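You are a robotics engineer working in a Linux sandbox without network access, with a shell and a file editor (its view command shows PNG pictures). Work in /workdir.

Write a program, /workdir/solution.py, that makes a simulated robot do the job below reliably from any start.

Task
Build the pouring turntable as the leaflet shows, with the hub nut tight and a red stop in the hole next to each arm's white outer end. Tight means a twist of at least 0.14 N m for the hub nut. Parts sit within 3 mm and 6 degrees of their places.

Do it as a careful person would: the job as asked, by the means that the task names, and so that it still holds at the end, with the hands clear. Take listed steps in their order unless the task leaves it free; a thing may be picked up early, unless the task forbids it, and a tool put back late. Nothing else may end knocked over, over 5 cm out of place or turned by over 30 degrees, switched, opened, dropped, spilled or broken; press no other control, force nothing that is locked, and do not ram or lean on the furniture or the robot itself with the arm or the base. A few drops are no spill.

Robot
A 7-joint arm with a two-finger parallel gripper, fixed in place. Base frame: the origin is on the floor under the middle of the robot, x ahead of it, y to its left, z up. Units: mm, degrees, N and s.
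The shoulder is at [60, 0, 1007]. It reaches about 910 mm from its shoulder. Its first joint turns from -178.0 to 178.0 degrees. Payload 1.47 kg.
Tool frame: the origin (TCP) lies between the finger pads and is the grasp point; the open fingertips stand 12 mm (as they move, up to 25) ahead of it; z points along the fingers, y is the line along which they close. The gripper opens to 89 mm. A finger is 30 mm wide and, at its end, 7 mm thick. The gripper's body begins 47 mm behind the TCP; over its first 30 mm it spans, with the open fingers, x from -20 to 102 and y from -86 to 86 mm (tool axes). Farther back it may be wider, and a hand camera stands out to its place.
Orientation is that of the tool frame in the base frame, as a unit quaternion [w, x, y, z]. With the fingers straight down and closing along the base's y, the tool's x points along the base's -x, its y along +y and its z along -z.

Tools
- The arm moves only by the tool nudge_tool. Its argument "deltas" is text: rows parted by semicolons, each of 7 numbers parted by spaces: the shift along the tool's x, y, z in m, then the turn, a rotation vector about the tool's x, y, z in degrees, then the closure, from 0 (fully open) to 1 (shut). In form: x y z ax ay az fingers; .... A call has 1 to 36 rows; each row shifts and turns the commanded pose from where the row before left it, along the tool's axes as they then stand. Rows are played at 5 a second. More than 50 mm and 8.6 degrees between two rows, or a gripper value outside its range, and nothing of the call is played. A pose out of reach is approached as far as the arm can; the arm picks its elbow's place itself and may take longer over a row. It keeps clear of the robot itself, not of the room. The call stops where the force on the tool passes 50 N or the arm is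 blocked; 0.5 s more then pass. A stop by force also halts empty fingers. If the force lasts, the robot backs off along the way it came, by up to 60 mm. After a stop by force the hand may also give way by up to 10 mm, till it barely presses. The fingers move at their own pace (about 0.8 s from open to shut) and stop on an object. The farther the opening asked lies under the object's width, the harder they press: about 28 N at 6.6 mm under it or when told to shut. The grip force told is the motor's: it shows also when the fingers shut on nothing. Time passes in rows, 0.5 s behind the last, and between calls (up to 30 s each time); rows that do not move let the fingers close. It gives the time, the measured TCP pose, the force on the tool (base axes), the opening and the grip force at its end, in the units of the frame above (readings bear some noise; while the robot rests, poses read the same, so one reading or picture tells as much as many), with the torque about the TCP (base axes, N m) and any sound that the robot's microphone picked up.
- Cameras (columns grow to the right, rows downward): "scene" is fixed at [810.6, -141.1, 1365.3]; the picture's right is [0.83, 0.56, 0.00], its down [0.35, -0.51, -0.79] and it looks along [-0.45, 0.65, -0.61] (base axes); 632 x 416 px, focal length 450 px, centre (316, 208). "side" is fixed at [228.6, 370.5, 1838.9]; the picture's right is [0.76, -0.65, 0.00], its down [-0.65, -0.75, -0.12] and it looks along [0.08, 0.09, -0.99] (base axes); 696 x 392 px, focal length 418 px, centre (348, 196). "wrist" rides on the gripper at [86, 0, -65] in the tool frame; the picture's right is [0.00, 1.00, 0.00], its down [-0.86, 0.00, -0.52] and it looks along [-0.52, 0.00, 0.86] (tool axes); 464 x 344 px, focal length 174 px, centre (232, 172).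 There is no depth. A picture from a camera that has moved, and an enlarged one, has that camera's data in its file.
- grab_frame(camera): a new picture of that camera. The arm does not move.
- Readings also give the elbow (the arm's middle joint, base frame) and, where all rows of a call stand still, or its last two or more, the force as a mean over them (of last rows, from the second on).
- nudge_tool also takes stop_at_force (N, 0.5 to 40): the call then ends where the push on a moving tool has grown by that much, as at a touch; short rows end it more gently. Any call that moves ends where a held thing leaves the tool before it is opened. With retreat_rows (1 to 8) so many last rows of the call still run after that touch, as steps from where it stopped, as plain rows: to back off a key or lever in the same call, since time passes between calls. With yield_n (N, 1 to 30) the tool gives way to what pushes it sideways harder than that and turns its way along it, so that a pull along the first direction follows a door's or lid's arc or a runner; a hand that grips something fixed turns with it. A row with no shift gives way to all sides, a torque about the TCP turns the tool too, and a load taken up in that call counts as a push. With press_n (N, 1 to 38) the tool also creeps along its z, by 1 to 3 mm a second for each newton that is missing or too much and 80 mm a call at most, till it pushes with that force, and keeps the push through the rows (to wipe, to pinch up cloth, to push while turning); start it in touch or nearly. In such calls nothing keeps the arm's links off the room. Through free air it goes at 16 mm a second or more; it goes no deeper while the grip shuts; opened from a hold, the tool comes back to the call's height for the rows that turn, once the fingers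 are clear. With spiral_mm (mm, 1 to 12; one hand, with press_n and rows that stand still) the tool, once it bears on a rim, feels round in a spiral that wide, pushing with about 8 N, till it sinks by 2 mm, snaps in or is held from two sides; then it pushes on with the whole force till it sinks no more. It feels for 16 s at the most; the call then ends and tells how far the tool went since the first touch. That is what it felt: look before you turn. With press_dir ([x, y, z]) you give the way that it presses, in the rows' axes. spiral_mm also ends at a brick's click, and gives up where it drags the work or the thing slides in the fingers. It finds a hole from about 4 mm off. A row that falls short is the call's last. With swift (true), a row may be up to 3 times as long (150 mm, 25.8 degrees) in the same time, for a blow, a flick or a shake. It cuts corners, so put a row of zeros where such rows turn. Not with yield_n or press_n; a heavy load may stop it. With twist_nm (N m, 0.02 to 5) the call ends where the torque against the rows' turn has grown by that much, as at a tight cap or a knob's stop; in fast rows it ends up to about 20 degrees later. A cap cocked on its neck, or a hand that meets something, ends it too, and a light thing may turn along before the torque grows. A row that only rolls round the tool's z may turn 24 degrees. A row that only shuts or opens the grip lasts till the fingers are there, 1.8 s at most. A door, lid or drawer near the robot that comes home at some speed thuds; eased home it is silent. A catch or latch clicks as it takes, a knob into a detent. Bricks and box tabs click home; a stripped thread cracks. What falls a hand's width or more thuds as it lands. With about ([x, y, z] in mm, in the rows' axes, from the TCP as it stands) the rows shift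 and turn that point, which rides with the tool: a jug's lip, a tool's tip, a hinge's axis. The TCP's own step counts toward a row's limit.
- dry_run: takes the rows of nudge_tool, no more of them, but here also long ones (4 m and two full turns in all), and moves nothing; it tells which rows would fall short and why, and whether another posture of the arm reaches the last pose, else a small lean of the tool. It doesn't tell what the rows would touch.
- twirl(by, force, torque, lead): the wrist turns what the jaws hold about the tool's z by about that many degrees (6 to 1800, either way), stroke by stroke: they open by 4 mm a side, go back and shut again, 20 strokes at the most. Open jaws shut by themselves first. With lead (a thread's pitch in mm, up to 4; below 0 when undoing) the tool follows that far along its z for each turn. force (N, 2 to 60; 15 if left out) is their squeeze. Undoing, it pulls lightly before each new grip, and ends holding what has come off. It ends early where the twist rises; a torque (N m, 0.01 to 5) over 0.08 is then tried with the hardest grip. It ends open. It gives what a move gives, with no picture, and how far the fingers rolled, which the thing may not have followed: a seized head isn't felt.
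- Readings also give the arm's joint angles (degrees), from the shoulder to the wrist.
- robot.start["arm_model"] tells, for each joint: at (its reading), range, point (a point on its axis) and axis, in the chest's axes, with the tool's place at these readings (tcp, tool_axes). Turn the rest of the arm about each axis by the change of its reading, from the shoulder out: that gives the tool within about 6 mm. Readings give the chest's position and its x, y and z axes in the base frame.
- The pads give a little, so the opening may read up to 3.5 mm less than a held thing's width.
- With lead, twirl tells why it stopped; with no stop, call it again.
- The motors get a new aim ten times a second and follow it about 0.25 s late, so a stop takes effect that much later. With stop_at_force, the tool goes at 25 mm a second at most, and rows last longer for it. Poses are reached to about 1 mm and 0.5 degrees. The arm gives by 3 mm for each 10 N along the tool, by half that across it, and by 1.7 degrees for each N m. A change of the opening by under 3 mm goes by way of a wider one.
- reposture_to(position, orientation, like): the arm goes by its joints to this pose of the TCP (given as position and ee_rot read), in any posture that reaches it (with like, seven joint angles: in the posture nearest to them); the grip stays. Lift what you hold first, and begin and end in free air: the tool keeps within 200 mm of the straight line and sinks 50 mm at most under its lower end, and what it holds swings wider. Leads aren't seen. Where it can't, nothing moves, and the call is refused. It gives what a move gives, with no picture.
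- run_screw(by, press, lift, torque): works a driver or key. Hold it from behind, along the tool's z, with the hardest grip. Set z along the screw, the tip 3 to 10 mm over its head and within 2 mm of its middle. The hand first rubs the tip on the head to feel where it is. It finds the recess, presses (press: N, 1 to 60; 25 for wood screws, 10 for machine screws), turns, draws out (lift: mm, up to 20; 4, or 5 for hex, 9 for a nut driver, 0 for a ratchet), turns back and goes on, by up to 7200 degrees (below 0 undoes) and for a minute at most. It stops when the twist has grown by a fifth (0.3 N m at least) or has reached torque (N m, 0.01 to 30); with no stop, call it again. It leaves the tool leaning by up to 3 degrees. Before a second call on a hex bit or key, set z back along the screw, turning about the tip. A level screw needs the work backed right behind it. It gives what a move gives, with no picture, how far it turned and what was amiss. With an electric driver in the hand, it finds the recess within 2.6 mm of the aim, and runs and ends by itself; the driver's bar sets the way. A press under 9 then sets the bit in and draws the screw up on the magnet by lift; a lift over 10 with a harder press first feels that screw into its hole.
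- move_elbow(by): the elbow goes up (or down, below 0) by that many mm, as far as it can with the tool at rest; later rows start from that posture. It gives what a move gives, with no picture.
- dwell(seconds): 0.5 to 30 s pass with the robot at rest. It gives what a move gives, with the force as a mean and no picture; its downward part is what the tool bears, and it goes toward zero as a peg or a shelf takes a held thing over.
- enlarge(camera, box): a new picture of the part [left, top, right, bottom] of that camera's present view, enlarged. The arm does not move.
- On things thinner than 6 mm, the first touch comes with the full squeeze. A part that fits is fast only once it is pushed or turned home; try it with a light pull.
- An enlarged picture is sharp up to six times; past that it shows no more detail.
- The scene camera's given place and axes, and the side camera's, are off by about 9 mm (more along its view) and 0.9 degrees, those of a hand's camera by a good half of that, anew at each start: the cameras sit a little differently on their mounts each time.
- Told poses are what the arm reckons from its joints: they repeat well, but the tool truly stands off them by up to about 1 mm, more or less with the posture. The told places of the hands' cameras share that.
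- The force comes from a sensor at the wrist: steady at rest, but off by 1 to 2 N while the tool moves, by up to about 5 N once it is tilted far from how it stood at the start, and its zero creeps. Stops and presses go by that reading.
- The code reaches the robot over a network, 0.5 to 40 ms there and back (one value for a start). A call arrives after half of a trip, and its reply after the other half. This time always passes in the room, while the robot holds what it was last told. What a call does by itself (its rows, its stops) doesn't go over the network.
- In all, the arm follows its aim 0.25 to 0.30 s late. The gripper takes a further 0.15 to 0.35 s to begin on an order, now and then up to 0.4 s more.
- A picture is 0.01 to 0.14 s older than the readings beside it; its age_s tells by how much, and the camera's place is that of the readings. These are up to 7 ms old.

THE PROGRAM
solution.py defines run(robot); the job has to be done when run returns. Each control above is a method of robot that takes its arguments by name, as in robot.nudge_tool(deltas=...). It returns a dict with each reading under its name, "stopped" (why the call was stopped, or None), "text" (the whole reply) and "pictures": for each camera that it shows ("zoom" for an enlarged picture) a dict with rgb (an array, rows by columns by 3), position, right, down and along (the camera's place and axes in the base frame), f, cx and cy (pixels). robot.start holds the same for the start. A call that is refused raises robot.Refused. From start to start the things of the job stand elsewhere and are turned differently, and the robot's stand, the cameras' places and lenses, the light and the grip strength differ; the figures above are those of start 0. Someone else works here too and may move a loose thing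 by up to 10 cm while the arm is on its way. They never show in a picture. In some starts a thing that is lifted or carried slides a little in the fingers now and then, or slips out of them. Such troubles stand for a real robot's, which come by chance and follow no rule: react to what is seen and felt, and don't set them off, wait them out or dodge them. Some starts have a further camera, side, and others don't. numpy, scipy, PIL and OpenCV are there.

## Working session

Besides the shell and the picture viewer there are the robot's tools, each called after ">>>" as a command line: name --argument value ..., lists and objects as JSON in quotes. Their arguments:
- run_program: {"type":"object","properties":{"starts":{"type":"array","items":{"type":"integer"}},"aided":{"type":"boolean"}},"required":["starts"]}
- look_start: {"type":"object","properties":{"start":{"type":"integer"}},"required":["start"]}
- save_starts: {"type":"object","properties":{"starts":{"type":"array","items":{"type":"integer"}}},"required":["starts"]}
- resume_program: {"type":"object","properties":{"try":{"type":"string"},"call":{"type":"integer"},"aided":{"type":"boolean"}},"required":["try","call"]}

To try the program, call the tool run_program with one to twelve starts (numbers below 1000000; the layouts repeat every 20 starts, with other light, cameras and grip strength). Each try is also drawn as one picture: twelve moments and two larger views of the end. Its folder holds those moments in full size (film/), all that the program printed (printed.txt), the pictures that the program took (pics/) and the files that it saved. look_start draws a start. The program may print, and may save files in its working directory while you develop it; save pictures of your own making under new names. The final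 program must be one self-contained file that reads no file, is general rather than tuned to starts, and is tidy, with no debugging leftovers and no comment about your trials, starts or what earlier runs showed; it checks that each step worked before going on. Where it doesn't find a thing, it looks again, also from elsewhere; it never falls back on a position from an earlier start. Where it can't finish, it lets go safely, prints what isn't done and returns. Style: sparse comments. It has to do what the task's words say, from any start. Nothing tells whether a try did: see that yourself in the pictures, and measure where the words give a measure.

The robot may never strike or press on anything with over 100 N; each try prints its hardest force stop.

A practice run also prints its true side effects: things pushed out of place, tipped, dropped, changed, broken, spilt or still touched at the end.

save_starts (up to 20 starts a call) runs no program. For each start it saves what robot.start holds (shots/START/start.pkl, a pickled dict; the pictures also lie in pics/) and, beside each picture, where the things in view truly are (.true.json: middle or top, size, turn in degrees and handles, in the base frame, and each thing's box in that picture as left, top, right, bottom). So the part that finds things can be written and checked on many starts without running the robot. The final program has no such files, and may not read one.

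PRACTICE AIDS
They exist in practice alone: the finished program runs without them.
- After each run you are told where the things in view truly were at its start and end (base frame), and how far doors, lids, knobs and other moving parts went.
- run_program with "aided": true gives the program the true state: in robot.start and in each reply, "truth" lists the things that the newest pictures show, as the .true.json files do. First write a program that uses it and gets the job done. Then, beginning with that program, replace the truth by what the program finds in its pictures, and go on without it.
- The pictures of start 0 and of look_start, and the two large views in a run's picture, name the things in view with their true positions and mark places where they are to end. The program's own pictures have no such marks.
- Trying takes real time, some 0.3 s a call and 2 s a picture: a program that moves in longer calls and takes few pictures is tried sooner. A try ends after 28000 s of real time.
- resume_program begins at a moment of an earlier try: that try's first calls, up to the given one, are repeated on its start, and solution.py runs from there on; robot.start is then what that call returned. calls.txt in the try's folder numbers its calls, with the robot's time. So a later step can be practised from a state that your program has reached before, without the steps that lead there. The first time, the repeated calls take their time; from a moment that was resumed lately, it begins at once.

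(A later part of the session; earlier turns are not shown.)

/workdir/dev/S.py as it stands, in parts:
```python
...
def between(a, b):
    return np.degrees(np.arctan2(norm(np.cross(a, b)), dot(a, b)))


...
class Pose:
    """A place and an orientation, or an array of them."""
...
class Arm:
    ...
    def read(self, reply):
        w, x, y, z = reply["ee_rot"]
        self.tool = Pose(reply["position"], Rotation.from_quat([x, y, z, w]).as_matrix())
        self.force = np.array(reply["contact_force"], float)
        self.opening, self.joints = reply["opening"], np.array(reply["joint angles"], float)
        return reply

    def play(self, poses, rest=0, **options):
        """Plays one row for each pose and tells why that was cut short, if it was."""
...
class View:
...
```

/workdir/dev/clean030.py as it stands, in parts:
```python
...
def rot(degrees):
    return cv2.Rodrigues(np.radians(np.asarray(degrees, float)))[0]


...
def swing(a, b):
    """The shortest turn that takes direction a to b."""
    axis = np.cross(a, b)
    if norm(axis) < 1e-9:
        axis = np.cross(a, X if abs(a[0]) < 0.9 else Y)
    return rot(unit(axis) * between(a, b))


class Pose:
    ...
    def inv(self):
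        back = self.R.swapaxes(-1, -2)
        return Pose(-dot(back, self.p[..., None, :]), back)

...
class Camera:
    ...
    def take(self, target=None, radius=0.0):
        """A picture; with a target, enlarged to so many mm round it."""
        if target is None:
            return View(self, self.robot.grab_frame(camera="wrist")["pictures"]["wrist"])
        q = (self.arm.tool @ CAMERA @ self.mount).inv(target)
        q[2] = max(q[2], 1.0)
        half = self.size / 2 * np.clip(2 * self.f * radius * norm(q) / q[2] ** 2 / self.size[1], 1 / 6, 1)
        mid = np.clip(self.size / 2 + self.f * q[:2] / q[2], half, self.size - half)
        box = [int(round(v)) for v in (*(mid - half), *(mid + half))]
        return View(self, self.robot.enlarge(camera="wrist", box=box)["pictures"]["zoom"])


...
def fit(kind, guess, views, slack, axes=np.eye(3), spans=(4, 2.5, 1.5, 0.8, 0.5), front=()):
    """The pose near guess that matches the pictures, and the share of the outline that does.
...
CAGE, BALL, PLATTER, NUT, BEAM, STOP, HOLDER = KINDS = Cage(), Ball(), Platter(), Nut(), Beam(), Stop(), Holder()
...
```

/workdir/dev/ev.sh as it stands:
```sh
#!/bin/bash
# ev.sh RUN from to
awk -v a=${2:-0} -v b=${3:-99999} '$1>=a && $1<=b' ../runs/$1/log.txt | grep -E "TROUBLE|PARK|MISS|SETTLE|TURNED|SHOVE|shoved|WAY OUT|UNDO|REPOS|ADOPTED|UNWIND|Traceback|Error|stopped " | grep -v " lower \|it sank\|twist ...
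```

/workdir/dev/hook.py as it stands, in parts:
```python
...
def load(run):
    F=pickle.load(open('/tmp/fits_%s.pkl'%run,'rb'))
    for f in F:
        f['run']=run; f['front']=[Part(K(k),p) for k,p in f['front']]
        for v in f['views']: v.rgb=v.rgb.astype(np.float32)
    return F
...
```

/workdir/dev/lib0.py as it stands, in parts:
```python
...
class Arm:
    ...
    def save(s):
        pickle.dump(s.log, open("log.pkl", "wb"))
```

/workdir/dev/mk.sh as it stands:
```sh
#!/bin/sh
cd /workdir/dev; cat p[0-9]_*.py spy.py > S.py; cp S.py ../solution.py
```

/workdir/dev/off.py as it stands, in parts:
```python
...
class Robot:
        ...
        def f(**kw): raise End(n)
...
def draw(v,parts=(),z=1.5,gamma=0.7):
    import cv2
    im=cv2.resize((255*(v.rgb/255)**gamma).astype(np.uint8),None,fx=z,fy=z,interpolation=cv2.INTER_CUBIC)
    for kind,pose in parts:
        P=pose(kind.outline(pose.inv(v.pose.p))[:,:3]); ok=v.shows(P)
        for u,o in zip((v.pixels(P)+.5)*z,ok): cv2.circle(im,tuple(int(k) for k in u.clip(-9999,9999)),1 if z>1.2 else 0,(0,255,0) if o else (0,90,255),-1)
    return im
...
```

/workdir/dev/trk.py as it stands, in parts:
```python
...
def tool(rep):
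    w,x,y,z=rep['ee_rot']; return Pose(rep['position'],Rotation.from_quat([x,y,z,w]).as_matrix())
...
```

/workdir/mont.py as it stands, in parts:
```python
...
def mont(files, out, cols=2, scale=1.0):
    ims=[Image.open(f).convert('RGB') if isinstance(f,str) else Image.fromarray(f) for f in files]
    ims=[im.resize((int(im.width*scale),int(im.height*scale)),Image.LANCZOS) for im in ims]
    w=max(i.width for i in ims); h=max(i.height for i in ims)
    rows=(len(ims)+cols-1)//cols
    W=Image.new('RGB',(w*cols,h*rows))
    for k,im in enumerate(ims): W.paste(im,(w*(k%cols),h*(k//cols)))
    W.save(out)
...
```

View /workdir/runs/030_start100/film.png

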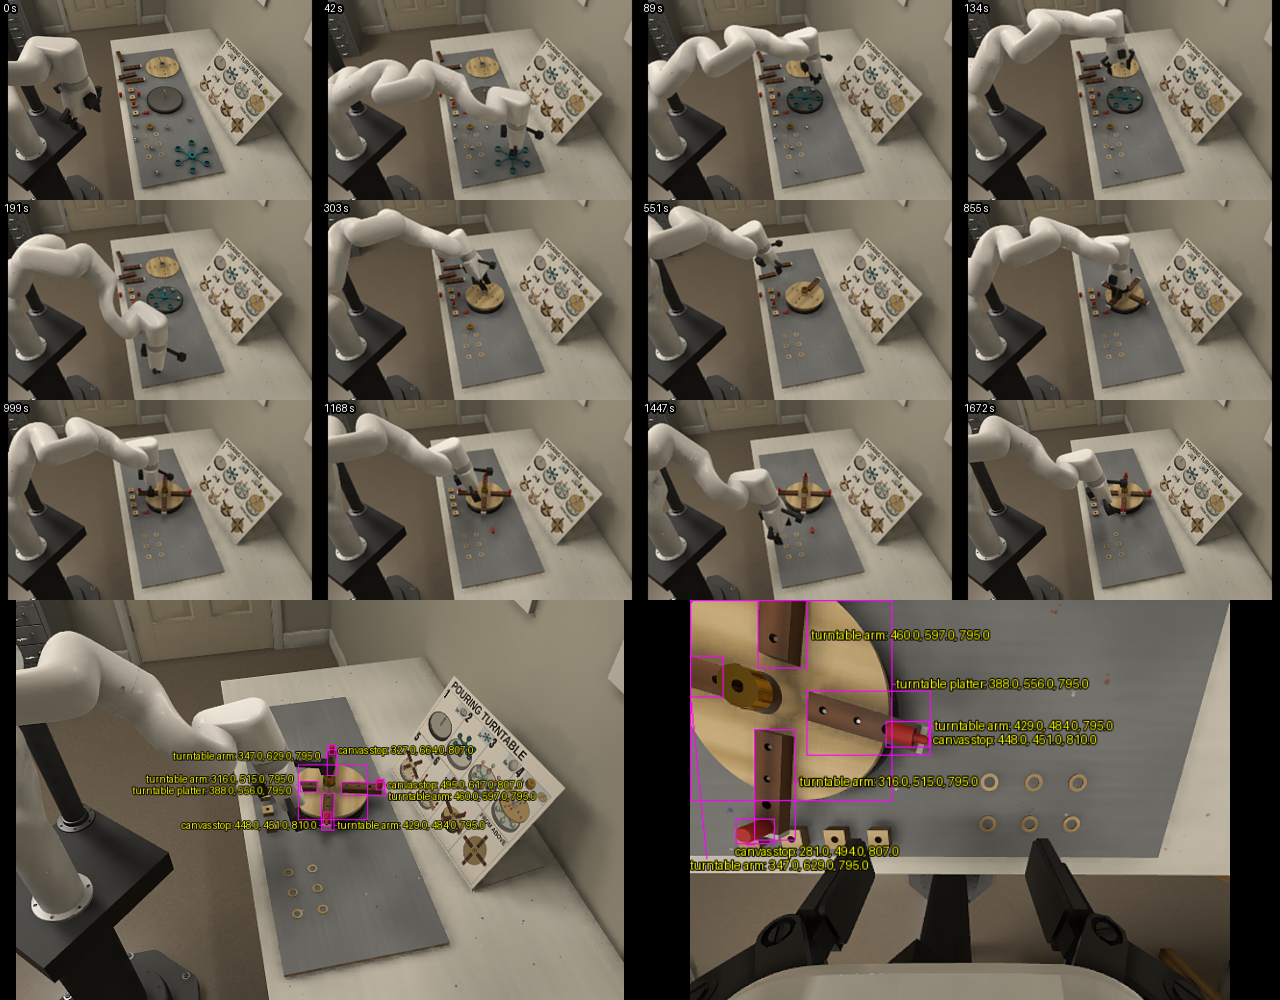

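```bash
cd /workdir/dev; ./mk.sh; cat show.py; cat ../mont.py | head -30; awk '{printf "%s:%s:%s ", $1,int($2),substr($4,1,3)} END{print ""}' ../runs/030_start100/calls.txt | cut -c4000-7000
```

```text
import sys,glob,pickle,numpy as np,cv2
from PIL import Image
def pics(run):
    start,calls=pickle.load(open('/workdir/runs/%s/calls.pkl'%run,'rb'))
    files=iter(sorted((f for f in glob.glob('/workdir/runs/%s/pics/*.png'%run) if '/000_' not in f),key=lambda f:int(f.split('/')[-1].split('_')[0])))
    return {k+1:next(files) for k,(n,kw,rep) in enumerate(calls) for c in rep.get('pictures',{})}
if __name__=='__main__':
    P=pics(sys.argv[1]); ims=[]
    for n in sys.argv[2:]:
        if ':' in n: P=pics(n.split(':')[0]); n=n.split(':')[1]
        n=str(max(k for k in P if k<=int(n)))
        im=np.array(Image.open(P[int(n)]).convert('RGB')); im=(255*(im/255)**0.75).astype(np.uint8)
        im=cv2.resize(im,(464,344)); cv2.putText(im,n,(4,18),0,0.6,(255,255,0),2); ims.append(im)
    w=3 if len(ims)!=4 else 2
    while len(ims)%w: ims.append(0*ims[0])
    Image.fromarray(np.vstack([np.hstack(ims[i:i+w]) for i in range(0,len(ims),w)])).save('/tmp/m.png')
import sys
from PIL import Image
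def mont(files, out, cols=2, scale=1.0):
    ims=[Image.open(f).convert('RGB') if isinstance(f,str) else Image.fromarray(f) for f in files]
    ims=[im.resize((int(im.width*scale),int(im.height*scale)),Image.LANCZOS) for im in ims]
    w=max(i.width for i in ims); h=max(i.height for i in ims)
    rows=(len(ims)+cols-1)//cols
    W=Image.new('RGB',(w*cols,h*rows))
    for k,im in enumerate(ims): W.paste(im,(w*(k%cols),h*(k//cols)))
    W.save(out)
if __name__=='__main__':
    mont(sys.argv[4:], sys.argv[1], int(sys.argv[2]), float(sys.argv[3]))
 349:696:enl 350:705:nud 351:705:enl 352:711:nud 353:711:enl 354:714:mov 355:718:nud 356:718:enl 357:720:nud 358:720:enl 359:724:nud 360:724:enl 361:726:nud 362:726:enl 363:732:nud 364:732:enl 365:733:nud 366:736:nud 367:737:nud 368:738:nud 369:740:mov 370:741:nud 371:747:nud 372:748:nud 373:748:enl 374:748:enl 375:748:enl 376:748:enl 377:748:enl 378:748:enl 379:752:nud 380:752:enl 381:761:nud 382:761:enl 383:767:nud 384:767:enl 385:770:mov 386:774:nud 387:774:enl 388:776:nud 389:776:enl 390:780:nud 391:780:enl 392:780:enl 393:780:enl 394:780:enl 395:780:enl 396:780:enl 397:784:nud 398:784:enl 399:786:nud 400:786:enl 401:791:nud 402:791:enl 403:792:nud 404:792:enl 405:795:nud 406:795:enl 407:796:nud 408:796:enl 409:799:nud 410:799:enl 411:800:mov 412:801:nud 413:801:enl 414:802:mov 415:805:nud 416:805:enl 417:806:mov 418:807:nud 419:807:enl 420:810:nud 421:810:enl 422:812:nud 423:812:enl 424:815:nud 425:815:enl 426:817:nud 427:817:enl 428:819:nud 429:819:enl 430:821:nud 431:821:enl 432:823:nud 433:823:enl 434:824:nud 435:824:enl 436:829:nud 437:829:enl 438:831:nud 439:831:enl 440:834:nud 441:834:enl 442:835:nud 443:835:enl 444:842:nud 445:842:enl 446:843:nud 447:845:nud 448:847:nud 449:848:nud 450:849:mov 451:854:nud 452:854:enl 453:854:enl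 454:856:nud 455:858:nud 456:860:nud 457:862:nud 458:862:enl 459:865:nud 460:865:enl 461:872:nud 462:872:enl 463:876:mov 464:880:nud 465:880:enl 466:881:mov 467:882:nud 468:882:enl 469:888:nud 470:888:enl 471:889:nud 472:891:nud 473:893:nud 474:894:nud 475:898:nud 476:898:enl 477:898:enl 478:900:nud 479:902:nud 480:903:nud 481:905:nud 482:905:enl 483:907:mov 484:910:nud 485:910:enl 486:911:nud 487:911:enl 488:915:mov 489:917:nud 490:917:enl 491:918:nud 492:920:nud 493:921:nud 494:923:nud 495:927:nud 496:927:enl 497:927:enl 498:928:nud 499:930:nud 500:932:nud 501:933:nud 502:934:enl 503:938:nud 504:938:enl 505:939:nud 506:939:enl 507:942:mov 508:944:nud 509:944:enl 510:945:nud 511:948:nud 512:949:nud 513:950:nud 514:951:mov 515:954:nud 516:954:enl 517:954:enl 518:956:nud 519:958:nud 520:959:nud 521:961:nud 522:961:enl 523:963:mov 524:965:nud 525:965:enl 526:966:mov 527:967:nud 528:967:enl 529:981:nud 530:981:enl 531:982:mov 532:988:nud 533:988:enl 534:993:nud 535:995:nud 536:999:nud 537:1000:nud 538:1005:nud 539:1005:enl 540:1006:mov 541:1012:nud 542:1012:enl 543:1018:nud 544:1018:enl 545:1020:nud 546:1020:enl 547:1023:nud 548:1023:enl 549:1024:nud 550:1027:nud 551:1028:nud 552:1029:nud 553:1035:nud 554:1036:nud 555:1038:nud 556:1040:nud 557:1042:nud 558:1043:mov 559:1047:nud 560:1047:enl 561:1049:nud 562:1049:enl 563:1051:mov 564:1052:nud 565:1052:enl 566:1053:mov 567:1055:nud 568:1055:enl 569:1057:mov 570:1061:nud 571:1061:enl 572:1062:nud 573:1064:nud 574:1066:nud 575:1067:nud 576:1073:nud 577:1073:enl 578:1073:enl 579:1075:nud 580:1075:enl 581:1075:enl 582:1077:nud 583:1077:enl 584:1077:enl 585:1079:nud 586:1079:enl 587:1079:enl 588:1081:nud 589:1083:nud 590:1084:nud 591:1086:nud 592:1086:enl 593:1088:mov 594
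```

>>> run_program --starts '[100,94,95,96]' --aided true

```text
start 100: the program ran to its end; ended at 981 s after 521 calls; force stops 0; side effects: none; picture: runs/031_start100/film.png
truly, at the start (base frame, mm): ball cage middle [662.0, 341.0, 749.0], turned 61.0 degrees; steel ball middle [580.0, 197.0, 750.0], turned -174.0 degrees; steel ball middle [493.0, 412.0, 750.0], turned 31.0 degrees; steel ball middle [499.0, 282.0, 750.0], turned 57.0 degrees; steel ball middle [411.0, 280.0, 750.0], turned 170.0 degrees; steel ball middle [554.0, 513.0, 750.0], turned -17.0 degrees; steel ball middle [365.0, 342.0, 750.0], turned 60.0 degrees; turntable platter middle [233.0, 778.0, 756.0], turned -45.0 degrees; turntable arm middle [-34.0, 724.0, 748.0], turned 145.0 degrees; canvas stop middle [179.0, 465.0, 747.0], turned -103.0 degrees; turntable arm middle [94.0, 677.0, 748.0], turned 45.0 degrees; canvas stop middle [262.0, 511.0, 758.0], turned 12.0 degrees; turntable arm middle [113.0, 602.0, 748.0], turned -127.0 degrees; canvas stop middle [281.0, 443.0, 760.0], turned -45.0 degrees; turntable arm middle [176.0, 595.0, 748.0], turned 45.0 degrees; canvas stop middle [357.0, 434.0, 749.0], turned 135.0 degrees
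truly, at the end (base frame, mm): ball cage middle [389.0, 558.0, 769.0], turned 121.0 degrees; steel ball middle [457.0, 560.0, 770.0], turned 147.0 degrees; steel ball middle [353.0, 616.0, 770.0], turned 103.0 degrees; steel ball middle [421.0, 617.0, 770.0], turned 33.0 degrees; steel ball middle [356.0, 498.0, 770.0], turned -121.0 degrees; steel ball middle [321.0, 556.0, 770.0], turned -30.0 degrees; steel ball middle [425.0, 500.0, 770.0], turned 120.0 degrees; turntable platter middle [389.0, 558.0, 795.0], turned -17.0 degrees; turntable arm middle [469.0, 534.0, 795.0], turned -17.0 degrees; canvas stop middle [425.0, 675.0, 807.0], turned 12.0 degrees; turntable arm middle [366.0, 479.0, 795.0], turned -105.0 degrees; canvas stop middle [271.0, 594.0, 807.0], turned 169.0 degrees; turntable arm middle [413.0, 638.0, 795.0], turned 73.0 degrees; canvas stop middle [355.0, 440.0, 807.0], turned 111.0 degrees; turntable arm middle [309.0, 582.0, 795.0], turned 164.0 degrees; canvas stop middle [507.0, 522.0, 807.0], turned -10.0 degrees

start 94: the program ran to its end; ended at 769 s after 390 calls; force stops 0; side effects: none; picture: runs/031_start94/film.png
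truly, at the start (base frame, mm): ball cage middle [748.0, 378.0, 749.0], turned 130.0 degrees; steel ball middle [341.0, 640.0, 750.0], turned 155.0 degrees; steel ball middle [633.0, 474.0, 750.0], turned 67.0 degrees; steel ball middle [626.0, 165.0, 750.0], turned 121.0 degrees; steel ball middle [529.0, 222.0, 750.0], turned 118.0 degrees; steel ball middle [671.0, 287.0, 750.0], turned 43.0 degrees; steel ball middle [653.0, 228.0, 750.0], turned 72.0 degrees; turntable platter middle [304.0, 778.0, 756.0], turned -45.0 degrees; turntable arm middle [67.0, 726.0, 748.0], turned -37.0 degrees; canvas stop middle [314.0, 535.0, 758.0], turned 109.0 degrees; turntable arm middle [165.0, 677.0, 748.0], turned 45.0 degrees; canvas stop middle [312.0, 482.0, 760.0], turned -45.0 degrees; turntable arm middle [206.0, 636.0, 748.0], turned 45.0 degrees; canvas stop middle [298.0, 417.0, 747.0], turned 174.0 degrees; turntable arm middle [247.0, 595.0, 748.0], turned 45.0 degrees; canvas stop middle [386.0, 447.0, 758.0], turned -91.0 degrees
truly, at the end (base frame, mm): ball cage middle [459.0, 557.0, 769.0], turned -175.0 degrees; steel ball middle [499.0, 502.0, 770.0], turned 132.0 degrees; steel ball middle [431.0, 496.0, 770.0], turned 88.0 degrees; steel ball middle [420.0, 613.0, 770.0], turned 170.0 degrees; steel ball middle [488.0, 619.0, 770.0], turned 159.0 degrees; steel ball middle [527.0, 564.0, 770.0], turned 89.0 degrees; steel ball middle [392.0, 551.0, 770.0], turned 101.0 degrees; turntable platter middle [459.0, 558.0, 795.0], turned 0.0 degrees; turntable arm middle [376.0, 559.0, 795.0], turned -180.0 degrees; canvas stop middle [583.0, 558.0, 807.0], turned 155.0 degrees; turntable arm middle [460.0, 642.0, 795.0], turned 90.0 degrees; canvas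 stop middle [459.0, 435.0, 807.0], turned -62.0 degrees; turntable arm middle [459.0, 475.0, 795.0], turned -90.0 degrees; canvas stop middle [336.0, 559.0, 807.0], turned -167.0 degrees; turntable arm middle [543.0, 558.0, 795.0], turned 0.0 degrees; canvas stop middle [459.0, 682.0, 807.0], turned -33.0 degrees

start 95: the program ran to its end; ended at 846 s after 429 calls; force stops 0; side effects: none; picture: runs/031_start95/film.png
truly, at the start (base frame, mm): ball cage middle [712.0, 313.0, 749.0], turned 119.0 degrees; steel ball middle [558.0, 93.0, 739.0], turned 141.0 degrees; steel ball middle [634.0, 225.0, 750.0], turned -142.0 degrees; steel ball middle [639.0, 485.0, 750.0], turned -64.0 degrees; steel ball middle [530.0, 359.0, 750.0], turned 109.0 degrees; steel ball middle [547.0, 167.0, 750.0], turned -168.0 degrees; steel ball middle [499.0, 158.0, 739.0], turned -4.0 degrees; turntable platter middle [254.0, 757.0, 756.0], turned -41.0 degrees; turntable arm middle [55.0, 716.0, 747.0], turned -51.0 degrees; canvas stop middle [237.0, 419.0, 747.0], turned -160.0 degrees; turntable arm middle [119.0, 599.0, 748.0], turned 27.0 degrees; canvas stop middle [318.0, 465.0, 758.0], turned 77.0 degrees; turntable arm middle [206.0, 565.0, 748.0], turned 45.0 degrees; canvas stop middle [372.0, 397.0, 758.0], turned -94.0 degrees; turntable arm middle [210.0, 506.0, 748.0], turned 45.0 degrees; canvas stop middle [364.0, 346.0, 754.0], turned -1.0 degrees
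truly, at the end (base frame, mm): ball cage middle [460.0, 488.0, 769.0], turned 124.0 degrees; steel ball middle [529.0, 494.0, 770.0], turned 140.0 degrees; steel ball middle [422.0, 544.0, 770.0], turned -113.0 degrees; steel ball middle [392.0, 483.0, 770.0], turned -26.0 degrees; steel ball middle [498.0, 432.0, 770.0], turned 118.0 degrees; steel ball middle [430.0, 427.0, 770.0], turned -138.0 degrees; steel ball middle [490.0, 549.0, 770.0], turned 2.0 degrees; turntable platter middle [460.0, 489.0, 795.0], turned -102.0 degrees; turntable arm middle [443.0, 408.0, 795.0], turned -101.0 degrees; canvas stop middle [339.0, 513.0, 807.0], turned -148.0 degrees; turntable arm middle [541.0, 472.0, 795.0], turned -11.0 degrees; canvas stop middle [581.0, 464.0, 807.0], turned 75.0 degrees; turntable arm middle [477.0, 570.0, 795.0], turned 78.0 degrees; canvas stop middle [436.0, 368.0, 807.0], turned -112.0 degrees; turntable arm middle [379.0, 505.0, 795.0], turned 169.0 degrees; canvas stop middle [485.0, 610.0, 807.0], turned 24.0 degrees

start 96: the program ran to its end; ended at 866 s after 442 calls; force stops 0; side effects: none; picture: runs/031_start96/film.png
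truly, at the start (base frame, mm): ball cage middle [589.0, 312.0, 749.0], turned 144.0 degrees; steel ball middle [396.0, 248.0, 750.0], turned 54.0 degrees; steel ball middle [284.0, 238.0, 739.0], turned 114.0 degrees; steel ball middle [406.0, 406.0, 750.0], turned 114.0 degrees; steel ball middle [469.0, 241.0, 750.0], turned 75.0 degrees; steel ball middle [436.0, 101.0, 750.0], turned -78.0 degrees; steel ball middle [365.0, 366.0, 750.0], turned -16.0 degrees; turntable platter middle [162.0, 707.0, 756.0], turned -45.0 degrees; turntable arm middle [-87.0, 677.0, 748.0], turned -114.0 degrees; canvas stop middle [192.0, 544.0, 758.0], turned 68.0 degrees; turntable arm middle [23.0, 606.0, 748.0], turned 45.0 degrees; canvas stop middle [124.0, 391.0, 747.0], turned 151.0 degrees; turntable arm middle [64.0, 565.0, 748.0], turned 45.0 degrees; canvas stop middle [223.0, 347.0, 758.0], turned -163.0 degrees; turntable arm middle [105.0, 524.0, 748.0], turned 45.0 degrees; canvas stop middle [291.0, 347.0, 758.0], turned -60.0 degrees
truly, at the end (base frame, mm): ball cage middle [319.0, 487.0, 769.0], turned 165.0 degrees; steel ball middle [385.0, 469.0, 770.0], turned 79.0 degrees; steel ball middle [301.0, 552.0, 770.0], turned 136.0 degrees; steel ball middle [270.0, 439.0, 770.0], turned 64.0 degrees; steel ball middle [253.0, 505.0, 770.0], turned 105.0 degrees; steel ball middle [367.0, 535.0, 770.0], turned -27.0 degrees; steel ball middle [336.0, 421.0, 770.0], turned -16.0 degrees; turntable platter middle [318.0, 487.0, 795.0], turned 0.0 degrees; turntable arm middle [401.0, 488.0, 795.0], turned 0.0 degrees; canvas stop middle [442.0, 488.0, 807.0], turned 46.0 degrees; turntable arm middle [318.0, 570.0, 795.0], turned 90.0 degrees; canvas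 stop middle [318.0, 611.0, 807.0], turned -152.0 degrees; turntable arm middle [236.0, 487.0, 795.0], turned -179.0 degrees; canvas stop middle [320.0, 364.0, 807.0], turned 110.0 degrees; turntable arm middle [319.0, 404.0, 795.0], turned -89.0 degrees; canvas stop middle [195.0, 486.0, 807.0], turned -6.0 degrees
```

```bash
cd /workdir/dev; cat > showc.py <<'E'
"""Montage of a clean run's pictures by call number. showc.py RUN cols scale n.. (a-b for ranges)"""
import sys,glob,numpy as np,cv2
from PIL import Image
def pics(run):
    files=sorted((f for f in glob.glob('/workdir/runs/%s/pics/*.png'%run) if '/000_' not in f),key=lambda f:int(f.split('/')[-1].split('_')[0]))
    ns=[int(l.split()[0]) for l in open('/workdir/runs/%s/calls.txt'%run) if l.split()[-1] in('enlarge','grab_frame')]
    assert len(ns)==len(files),(len(ns),len(files))
    return dict(zip(ns,files))
if __name__=='__main__':
    P=pics(sys.argv[1]); w=int(sys.argv[2]); s=float(sys.argv[3]); ims=[]; N=[]
    for a in sys.argv[4:]:
        lo,hi=(map(int,a.split('-')) if '-' in a else (int(a),int(a))); N+=[k for k in P if lo<=k<=hi]
    for n in N:
        im=np.array(Image.open(P[n]).convert('RGB')); im=(255*(im/255)**0.75).astype(np.uint8)
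        im=cv2.resize(im,(int(464*s),int(344*s)),interpolation=cv2.INTER_AREA); cv2.putText(im,str(n),(3,14),0,0.5,(255,255,0),2); ims.append(im)
    while len(ims)%w: ims.append(0*ims[0])
    Image.fromarray(np.vstack([np.hstack(ims[i:i+w]) for i in range(0,len(ims),w)])).save('/tmp/m.png'); print(len(N))
E
python showc.py 030_start100 8 0.4 520-680; ./ev.sh 031_start100; ./ev.sh 031_start95; ./ev.sh 031_start96
```

```text
56
257  546   stopped nudge_tool stopped in row 14: the held thing left the tool; the commanded pose is
257  546 T stopped in row 14: the held thing left the tool; the commanded pose is now the measured o
411  812 TURNED [ 0.7 -0.3  0.2] [ 0.4  0.  -0.1]
421  834 T there is no grasp on the stop
431  850 PARK [574.9 223.3 772.7] 0.00 90.00
475  926 TURNED [-0.3  0.4  0.1] [ 0.4 -0.1 -0.4]
521  981 T no loose stop was found
180  269   stopped nudge_tool stopped in row 8: the held thing left the tool; the commanded pose is 
180  269 T stopped in row 8: the held thing left the tool; the commanded pose is now the measured on
205  318 T the platter has moved
209  329 T the platter is no longer there
319  680 T the arm is no longer there
176  265   stopped nudge_tool stopped in row 1: the held thing left the tool; the commanded pose is 
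176  265 T stopped in row 1: the held thing left the tool; the commanded pose is now the measured on
213  335   stopped nudge_tool stopped in row 8: the held thing left the tool; the commanded pose is 
213  335 T stopped in row 8: the held thing left the tool; the commanded pose is now the measured on
```

View /tmp/m.png

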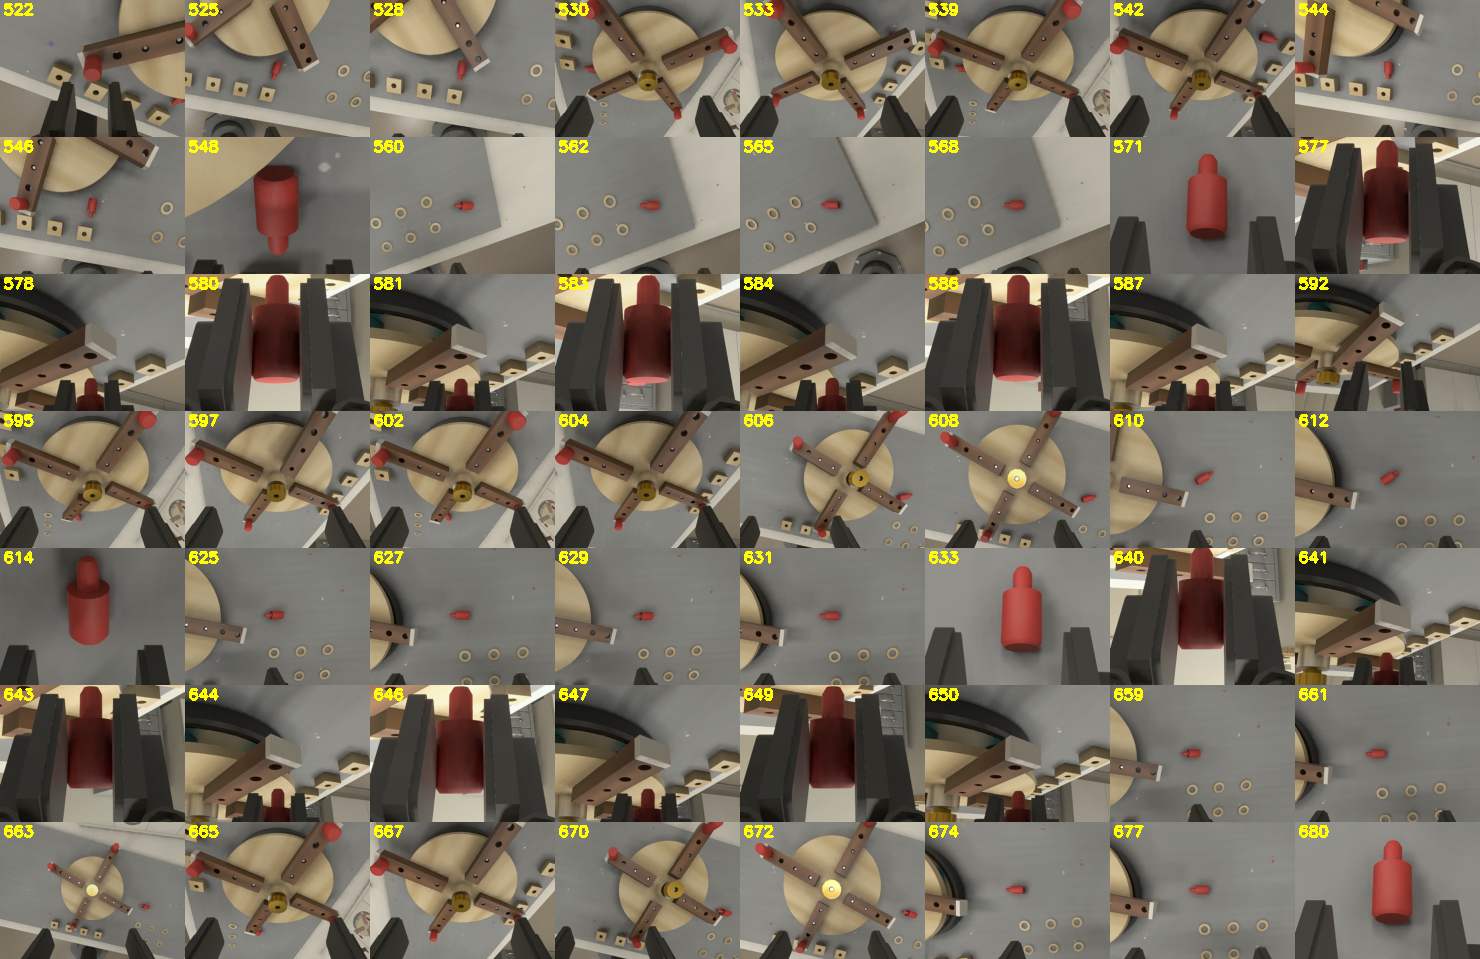

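```bash
cd /workdir/dev; awk '$1>=370' ../runs/031_start100/log.txt | cut -c1-170 | grep -v "sits arm\|gripped"; cat ../runs/031_start100/printed.txt; python showc.py 030_start100 8 0.4 681-830
```

```text
371  739 inhand stop 0.69 [-1.6 -0.1  1.6] [0.2 0.3 0. ] <pic 371>
372  739   parent arm 0.91 [-1.5 -1.9  0.1] -1.21 <pic 372>
374  742 lower [-0.4 -0.2 -0.2] [ 0.5 -0.1 -0.2]
377  746 track platter 0.70 [-1.  -0.2 -0.1] -1.07 yaw_err 0.4 <pic 377>
377  746   sits stop 0.91 [-0.8 -0.5 -0.9] 0.52 <pic 377>
383  753 inspect stop:92(e3 t90/90) stop:91(e2) [280.1 442.6 742.7]
383  753 plan stop 0.47 29 [ 0.  0. 22.] 0.00 [412.9   4.7  34.5 -16. ]
386  758 pregrasp stop 0.79 [ 0.6 -1.9 -0.2] [-2.2 -1.8 -0. ] <pic 386>
393  768 inhand stop 0.75 [ 1.3 -0.1 -1.5] [0. 0. 0.] <pic 393>
394  768   parent arm 0.97 [-0.7  0.3 -0.2] -0.07 <pic 394>
396  772 lower [-0.2  0.5 -1. ] [ 0.1  0.  -0.3]
399  775 track platter 0.71 [-1.  -0.3 -0.5] -0.89 yaw_err -0.5 <pic 399>
399  775   sits stop 0.84 [-0.3 -0.5 -1.4] 0.32 <pic 399>
403  780 inspect stop:98(e3 t91/90) [359.9 438.2 742.7]
407  801 track platter 0.74 [ 0.5  0.8 -0.5] 0.65 yaw_err 0.2 <pic 405>
407  801   sits hub nut 0.84 [ 0.3 -0.5  0.5] 0.22 <pic 405>
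407  801   sits stop 0.74 [-0.1 -0.3 -0.2] 0.25 <pic 405>
407  801   sits stop 0.69 [-0.7  0.2  0. ] 1.62 <pic 405>
407  801   sits stop 0.79 [-0.   1.1  0.3] 0.27 <pic 405>
411  812 TURNED [ 0.7 -0.3  0.2] [ 0.4  0.  -0.1]
416  825 track platter 0.73 [ 0.4 -0.8 -0.5] -3.02 yaw_err 0.1 <pic 414>
416  825   sits hub nut 0.75 [-0.3  0.3  0.5] 0.16 <pic 414>
416  825   sits stop 0.61 [ 0.1 -1.2  1.1] 9.44 <pic 414>
416  825   sits stop 0.77 [-0.6  0.2  0.2] 0.63 <pic 414>
416  825   sits stop 0.63 [ 1.1 -1.7  0. ] 1.66 <pic 414>
416  825 audit xxxxxxxxxxxxxx..xx
421  834 inspect stop:96(e3 t90/90) [387.4 558.2 742.7]
421  834 TROUBLE there is no grasp on the stop
425  840 inspect stop:97(e2 t90/90) [359.6 438.5 742.7]
425  840 plan stop 0.42 29 [10.  0. 22.] 90.00 [444.5   0.   37.   11.2]
427  843 pregrasp stop 0.94 [0.1 0.1 0. ] [-0.1  0.1  0.4] <pic 427>
431  850 PARK [574.9 223.3 772.7] 0.00 90.00
434  858   down [-0.4  0.3 -0.5] [ 0.  -0.5  0.3]
441  868 inspect stop:99(e3 t95/90) [574.9 223.3 742.7]
445  873 inspect stop:99(e3 t93/90) [577.8 213.  742.7]
445  873 plan stop 2.86 29 [-10.    0.   23.5] 40.00 [ 541.6   51.9   75.1 -138.7]
447  879 pregrasp stop 0.95 [ 0.7 -0.7 -2. ] [-3.9 -1.6 -0.2] <pic 447>
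453  891 inhand stop 0.72 [-0.7  0.   1. ] [ 0.2  0.5 -0.2] <pic 453>
454  891   parent arm 0.98 [ 0.4 -0.6 -0.4] -0.21 <pic 454>
456  894 lower [-0.3  0.6 -0.8] [ 0.9  0.7 -0.2]
459  898 track platter 0.76 [ 1.2 -0.5 -0.2] -0.16 yaw_err -0.0 <pic 459>
459  898   sits stop 0.69 [-1.9  0.8 -0.5] 1.59 <pic 459>
467  903 survey stop:25(e63 t89/0)
471  914 track platter 0.70 [-1.1  0.7 -0.5] 0.09 yaw_err 0.1 <pic 469>
471  914   sits hub nut 0.71 [-0.4  0.2  0.5] 0.34 <pic 469>
471  914   sits stop 0.75 [-0.5  0.  -0.4] 0.42 <pic 469>
471  914   sits stop 0.66 [ 0.   0.1 -0.5] 1.35 <pic 469>
471  914   sits stop 0.62 [-0.5  0.3  0. ] 0.62 <pic 469>
471  914   sits stop 0.64 [ 0.8 -1.2  0.3] 1.57 <pic 469>
475  926 TURNED [-0.3  0.4  0.1] [ 0.4 -0.1 -0.4]
480  937 track platter 0.69 [ 0.3 -0.2 -0.4] -2.90 yaw_err 0.2 <pic 478>
480  937   sits hub nut 0.87 [-0.6  0.3  0.6] 0.49 <pic 478>
480  937   sits stop 0.75 [-0.1 -0.7 -0.4] 3.52 <pic 478>
480  937   sits stop 0.68 [ 0.3 -0.7  0.2] 1.79 <pic 478>
480  937   sits stop 0.78 [-1.2  0.3  0.2] 4.30 <pic 478>
480  937   sits stop 0.68 [ 1.7 -0.2 -0.1] 1.10 <pic 478>
480  937 audit xxxxxxxxxxxxxxxxxx
484  945 inspect  [294.8 467.1 742.7]
488  949 inspect  [429.  601.7 742.7]
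492  953 inspect  [443.3 290.6 742.7]
496  956 inspect  [585.  149.4 742.7]
501  961 inspect  [734.1 297.1 742.7]
505  966 inspect  [585.4 445.6 742.7]
509  970 inspect  [273.4 757.4 742.7]
513  974 inspect  [126.1 905.4 742.7]
517  977 inspect  [-22.9 756.2 742.7]
521  981 inspect  [118.2 614.9 742.7]
521  981 TROUBLE no loose stop was found

60
```

View /tmp/m.png

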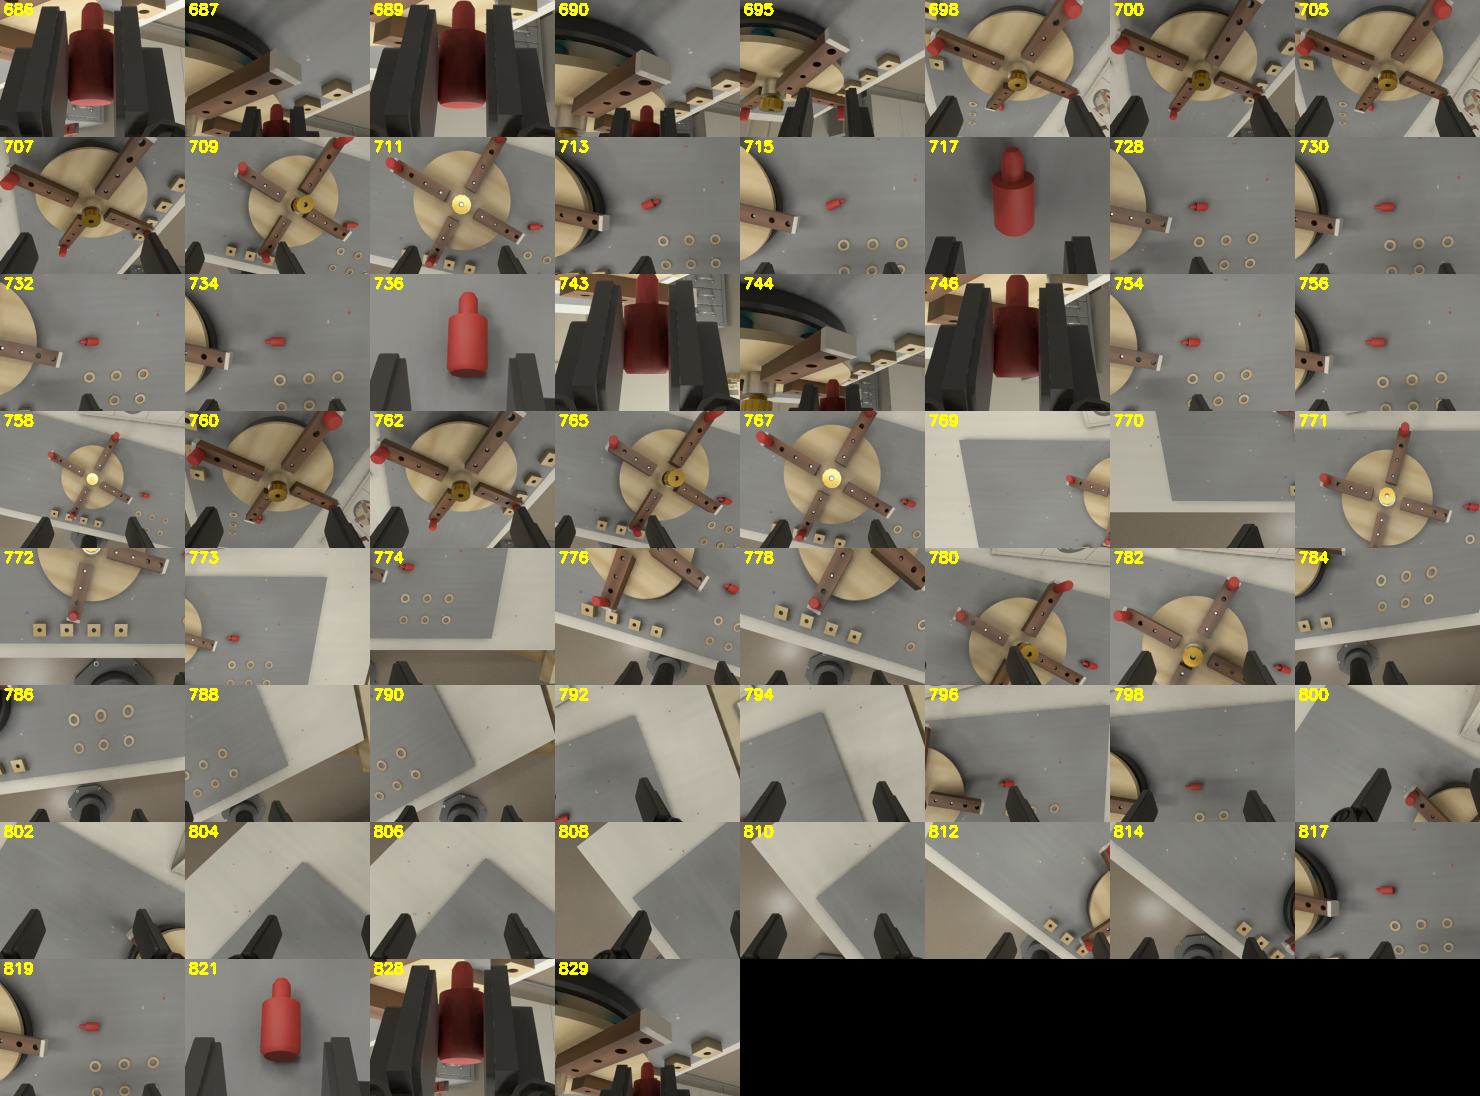

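```bash
cd /workdir/dev; grep calibrated ../runs/031_start100/log.txt; cat > t32.py <<'E'
import json,types,sys,pickle,off,S,showc
from S import *
from PIL import Image
S.note=lambda *a:None
def setup():
    job,_=off.play('031_start100',30); pickle.dump((job.camera.mount.p,job.camera.mount.R,job.camera.gain),open('/tmp/cam100.pkl','wb'))
if __name__=='__main__' and sys.argv[1:]==['setup']: setup()
p,R,g=pickle.load(open('/tmp/cam100.pkl','rb'))
cam=types.SimpleNamespace(mount=Pose(p,R),gain=g,arm=types.SimpleNamespace(opening=15.0,tool=Pose(0*Z)))
P=showc.pics('030_start100')
def view(n,opening=15.0):
    j=json.load(open(P[n].replace('.png','.json'))); j['rgb']=np.array(Image.open(P[n]).convert('RGB')); cam.arm.opening=opening
    return View(cam,j)
if __name__=='__main__':
    print(open(P[577].replace('.png','.json')).read()[:600])
    for n in (571,577,580,583,586,592,633,640,643,646,649,680,686,689,736,743,746,821,828):
        v=view(n); print(n,v.tool.p,'tilt %.1f'%between(v.tool.axis,-Z),'x',v.tool.R[:,0],'f %.0f'%v.f)
E
python t32.py setup
```

```text
 15   21 calibrated [387.3 558.5 762.7] 1.00 [ 5.5  2.4 -4.1]
{"position": [576.5, 430.1, 869.4], "right": [-0.1553, -0.9878, -0.0029], "down": [-0.4778, 0.0726, 0.8754], "along": [-0.8647, 0.1374, -0.4833], "f": 963.0, "cx": 273.6, "cy": -94.3, "age_s": 0.034}
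571 [589.  159.8 791.8] tilt 59.4 x [-0.2  0.5  0.9] f 1046
577 [470.7 446.8 856.4] tilt 30.0 x [ 0.9 -0.1 -0.5] f 963
580 [476.3 441.  856. ] tilt 34.2 x [ 0.8 -0.3 -0.6] f 1012
583 [473.5 445.7 858.4] tilt 28.5 x [ 0.9 -0.1 -0.5] f 1007
586 [473.3 441.8 855.9] tilt 32.8 x [ 0.8 -0.3 -0.5] f 995
592 [474.9 442.7 871.3] tilt 31.8 x [ 0.8 -0.3 -0.5] f 438
633 [553.4 375.1 796.3] tilt 56.0 x [-0.4  0.4  0.8] f 1046
640 [468.6 442.  851.9] tilt 39.8 x [ 0.7 -0.3 -0.6] f 963
643 [466.3 443.9 855.5] tilt 32.8 x [ 0.8 -0.3 -0.5] f 959
646 [472.4 442.2 856.7] tilt 33.5 x [ 0.8 -0.3 -0.5] f 1007
649 [467.1 442.  853.3] tilt 38.5 x [ 0.7 -0.3 -0.6] f 959
680 [553.3 370.2 791.7] tilt 60.1 x [-0.3  0.4  0.9] f 1029
686 [467.6 446.5 856.2] tilt 29.9 x [ 0.9 -0.2 -0.5] f 963
689 [472.  440.1 856.5] tilt 33.1 x [ 0.8 -0.3 -0.5] f 1007
736 [549.5 372.3 796.2] tilt 56.0 x [-0.4  0.4  0.8] f 1046
743 [468.3 440.6 852.5] tilt 39.9 x [ 0.7 -0.3 -0.6] f 963
746 [466.2 443.2 855.7] tilt 33.3 x [ 0.8 -0.3 -0.5] f 970
821 [551.8 371.7 792.1] tilt 59.8 x [-0.3  0.4  0.9] f 1029
828 [466.9 445.3 855.7] tilt 30.1 x [ 0.9 -0.2 -0.5] f 963
```

```bash
cd /workdir/dev; cat > t33.py <<'E'
from t32 import *
import off
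# the grasp: from the pregrasp picture, with the stop lying flat
ims=[]
def grasp_for(tilt,shift,z):
    R=rot(tilt*Y)  # placeholder
for n in (577,580,583,586,640,646):
    v=view(n); out=[]
    for pitch in (20,25,30,35,40,45):
        a=np.array([-np.sin(np.radians(pitch)),0,-np.cos(np.radians(pitch))]); R=swing(Z,a)
        best=max((fit(STOP,v.tool@Pose(np.array([x,0,z])-R@STOP.middle,R),[v],(4,0.4,4,1,1,1),v.tool.R,(8,5,3,2,1,.5,.3)) for x in (-10,-4,2) for z in (14,20)),key=lambda f:f[1])
        q=v.tool.inv@best[0]; out.append('%d:%.0f sh%.2f (%.1f %.1f)'%(pitch,between(q.axis,-Z),best[1],*q(STOP.middle)[[0,2]]))
        if pitch==30: keep=best[0]
    print(n,' | '.join(out)); ims.append(off.draw(v,[(STOP,keep)],z=1.3))
from mont import mont
mont(ims,'/tmp/m.png',3)
E
python t33.py
```

```text
577 20:28 sh0.80 (-8.6 19.9) | 25:31 sh0.82 (-11.1 22.8) | 30:33 sh0.80 (-13.4 25.3) | 35:34 sh0.78 (-15.6 27.8) | 40:36 sh0.75 (-17.3 29.8) | 45:38 sh0.70 (-19.7 32.5)
580 20:27 sh0.69 (-8.5 20.3) | 25:28 sh0.72 (-10.0 22.0) | 30:29 sh0.69 (-12.0 24.3) | 35:31 sh0.73 (-14.6 27.2) | 40:34 sh0.71 (-17.3 30.1) | 45:36 sh0.67 (-19.9 33.0)
583 20:29 sh0.81 (-8.5 19.8) | 25:31 sh0.88 (-10.8 22.4) | 30:32 sh0.88 (-12.0 23.8) | 35:33 sh0.86 (-13.8 25.9) | 40:35 sh0.83 (-16.3 28.7) | 45:37 sh0.80 (-18.8 31.6)
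586 20:27 sh0.68 (-10.2 22.5) | 25:30 sh0.79 (-11.8 23.9) | 30:31 sh0.77 (-13.0 25.2) | 35:32 sh0.77 (-14.6 27.0) | 40:34 sh0.75 (-16.9 29.7) | 45:36 sh0.73 (-19.5 32.6)
640 20:22 sh0.40 (-5.7 20.3) | 25:30 sh0.48 (-5.6 18.0) | 30:32 sh0.53 (-7.5 20.2) | 35:34 sh0.56 (-9.6 22.7) | 40:39 sh0.65 (-11.3 24.0) | 45:42 sh0.65 (-13.3 26.5)
646 20:19 sh0.49 (-7.3 23.6) | 25:25 sh0.55 (-8.6 23.7) | 30:36 sh0.71 (-8.2 20.8) | 35:38 sh0.77 (-9.4 22.0) | 40:41 sh0.84 (-11.4 24.4) | 45:43 sh0.85 (-13.4 26.8)
```

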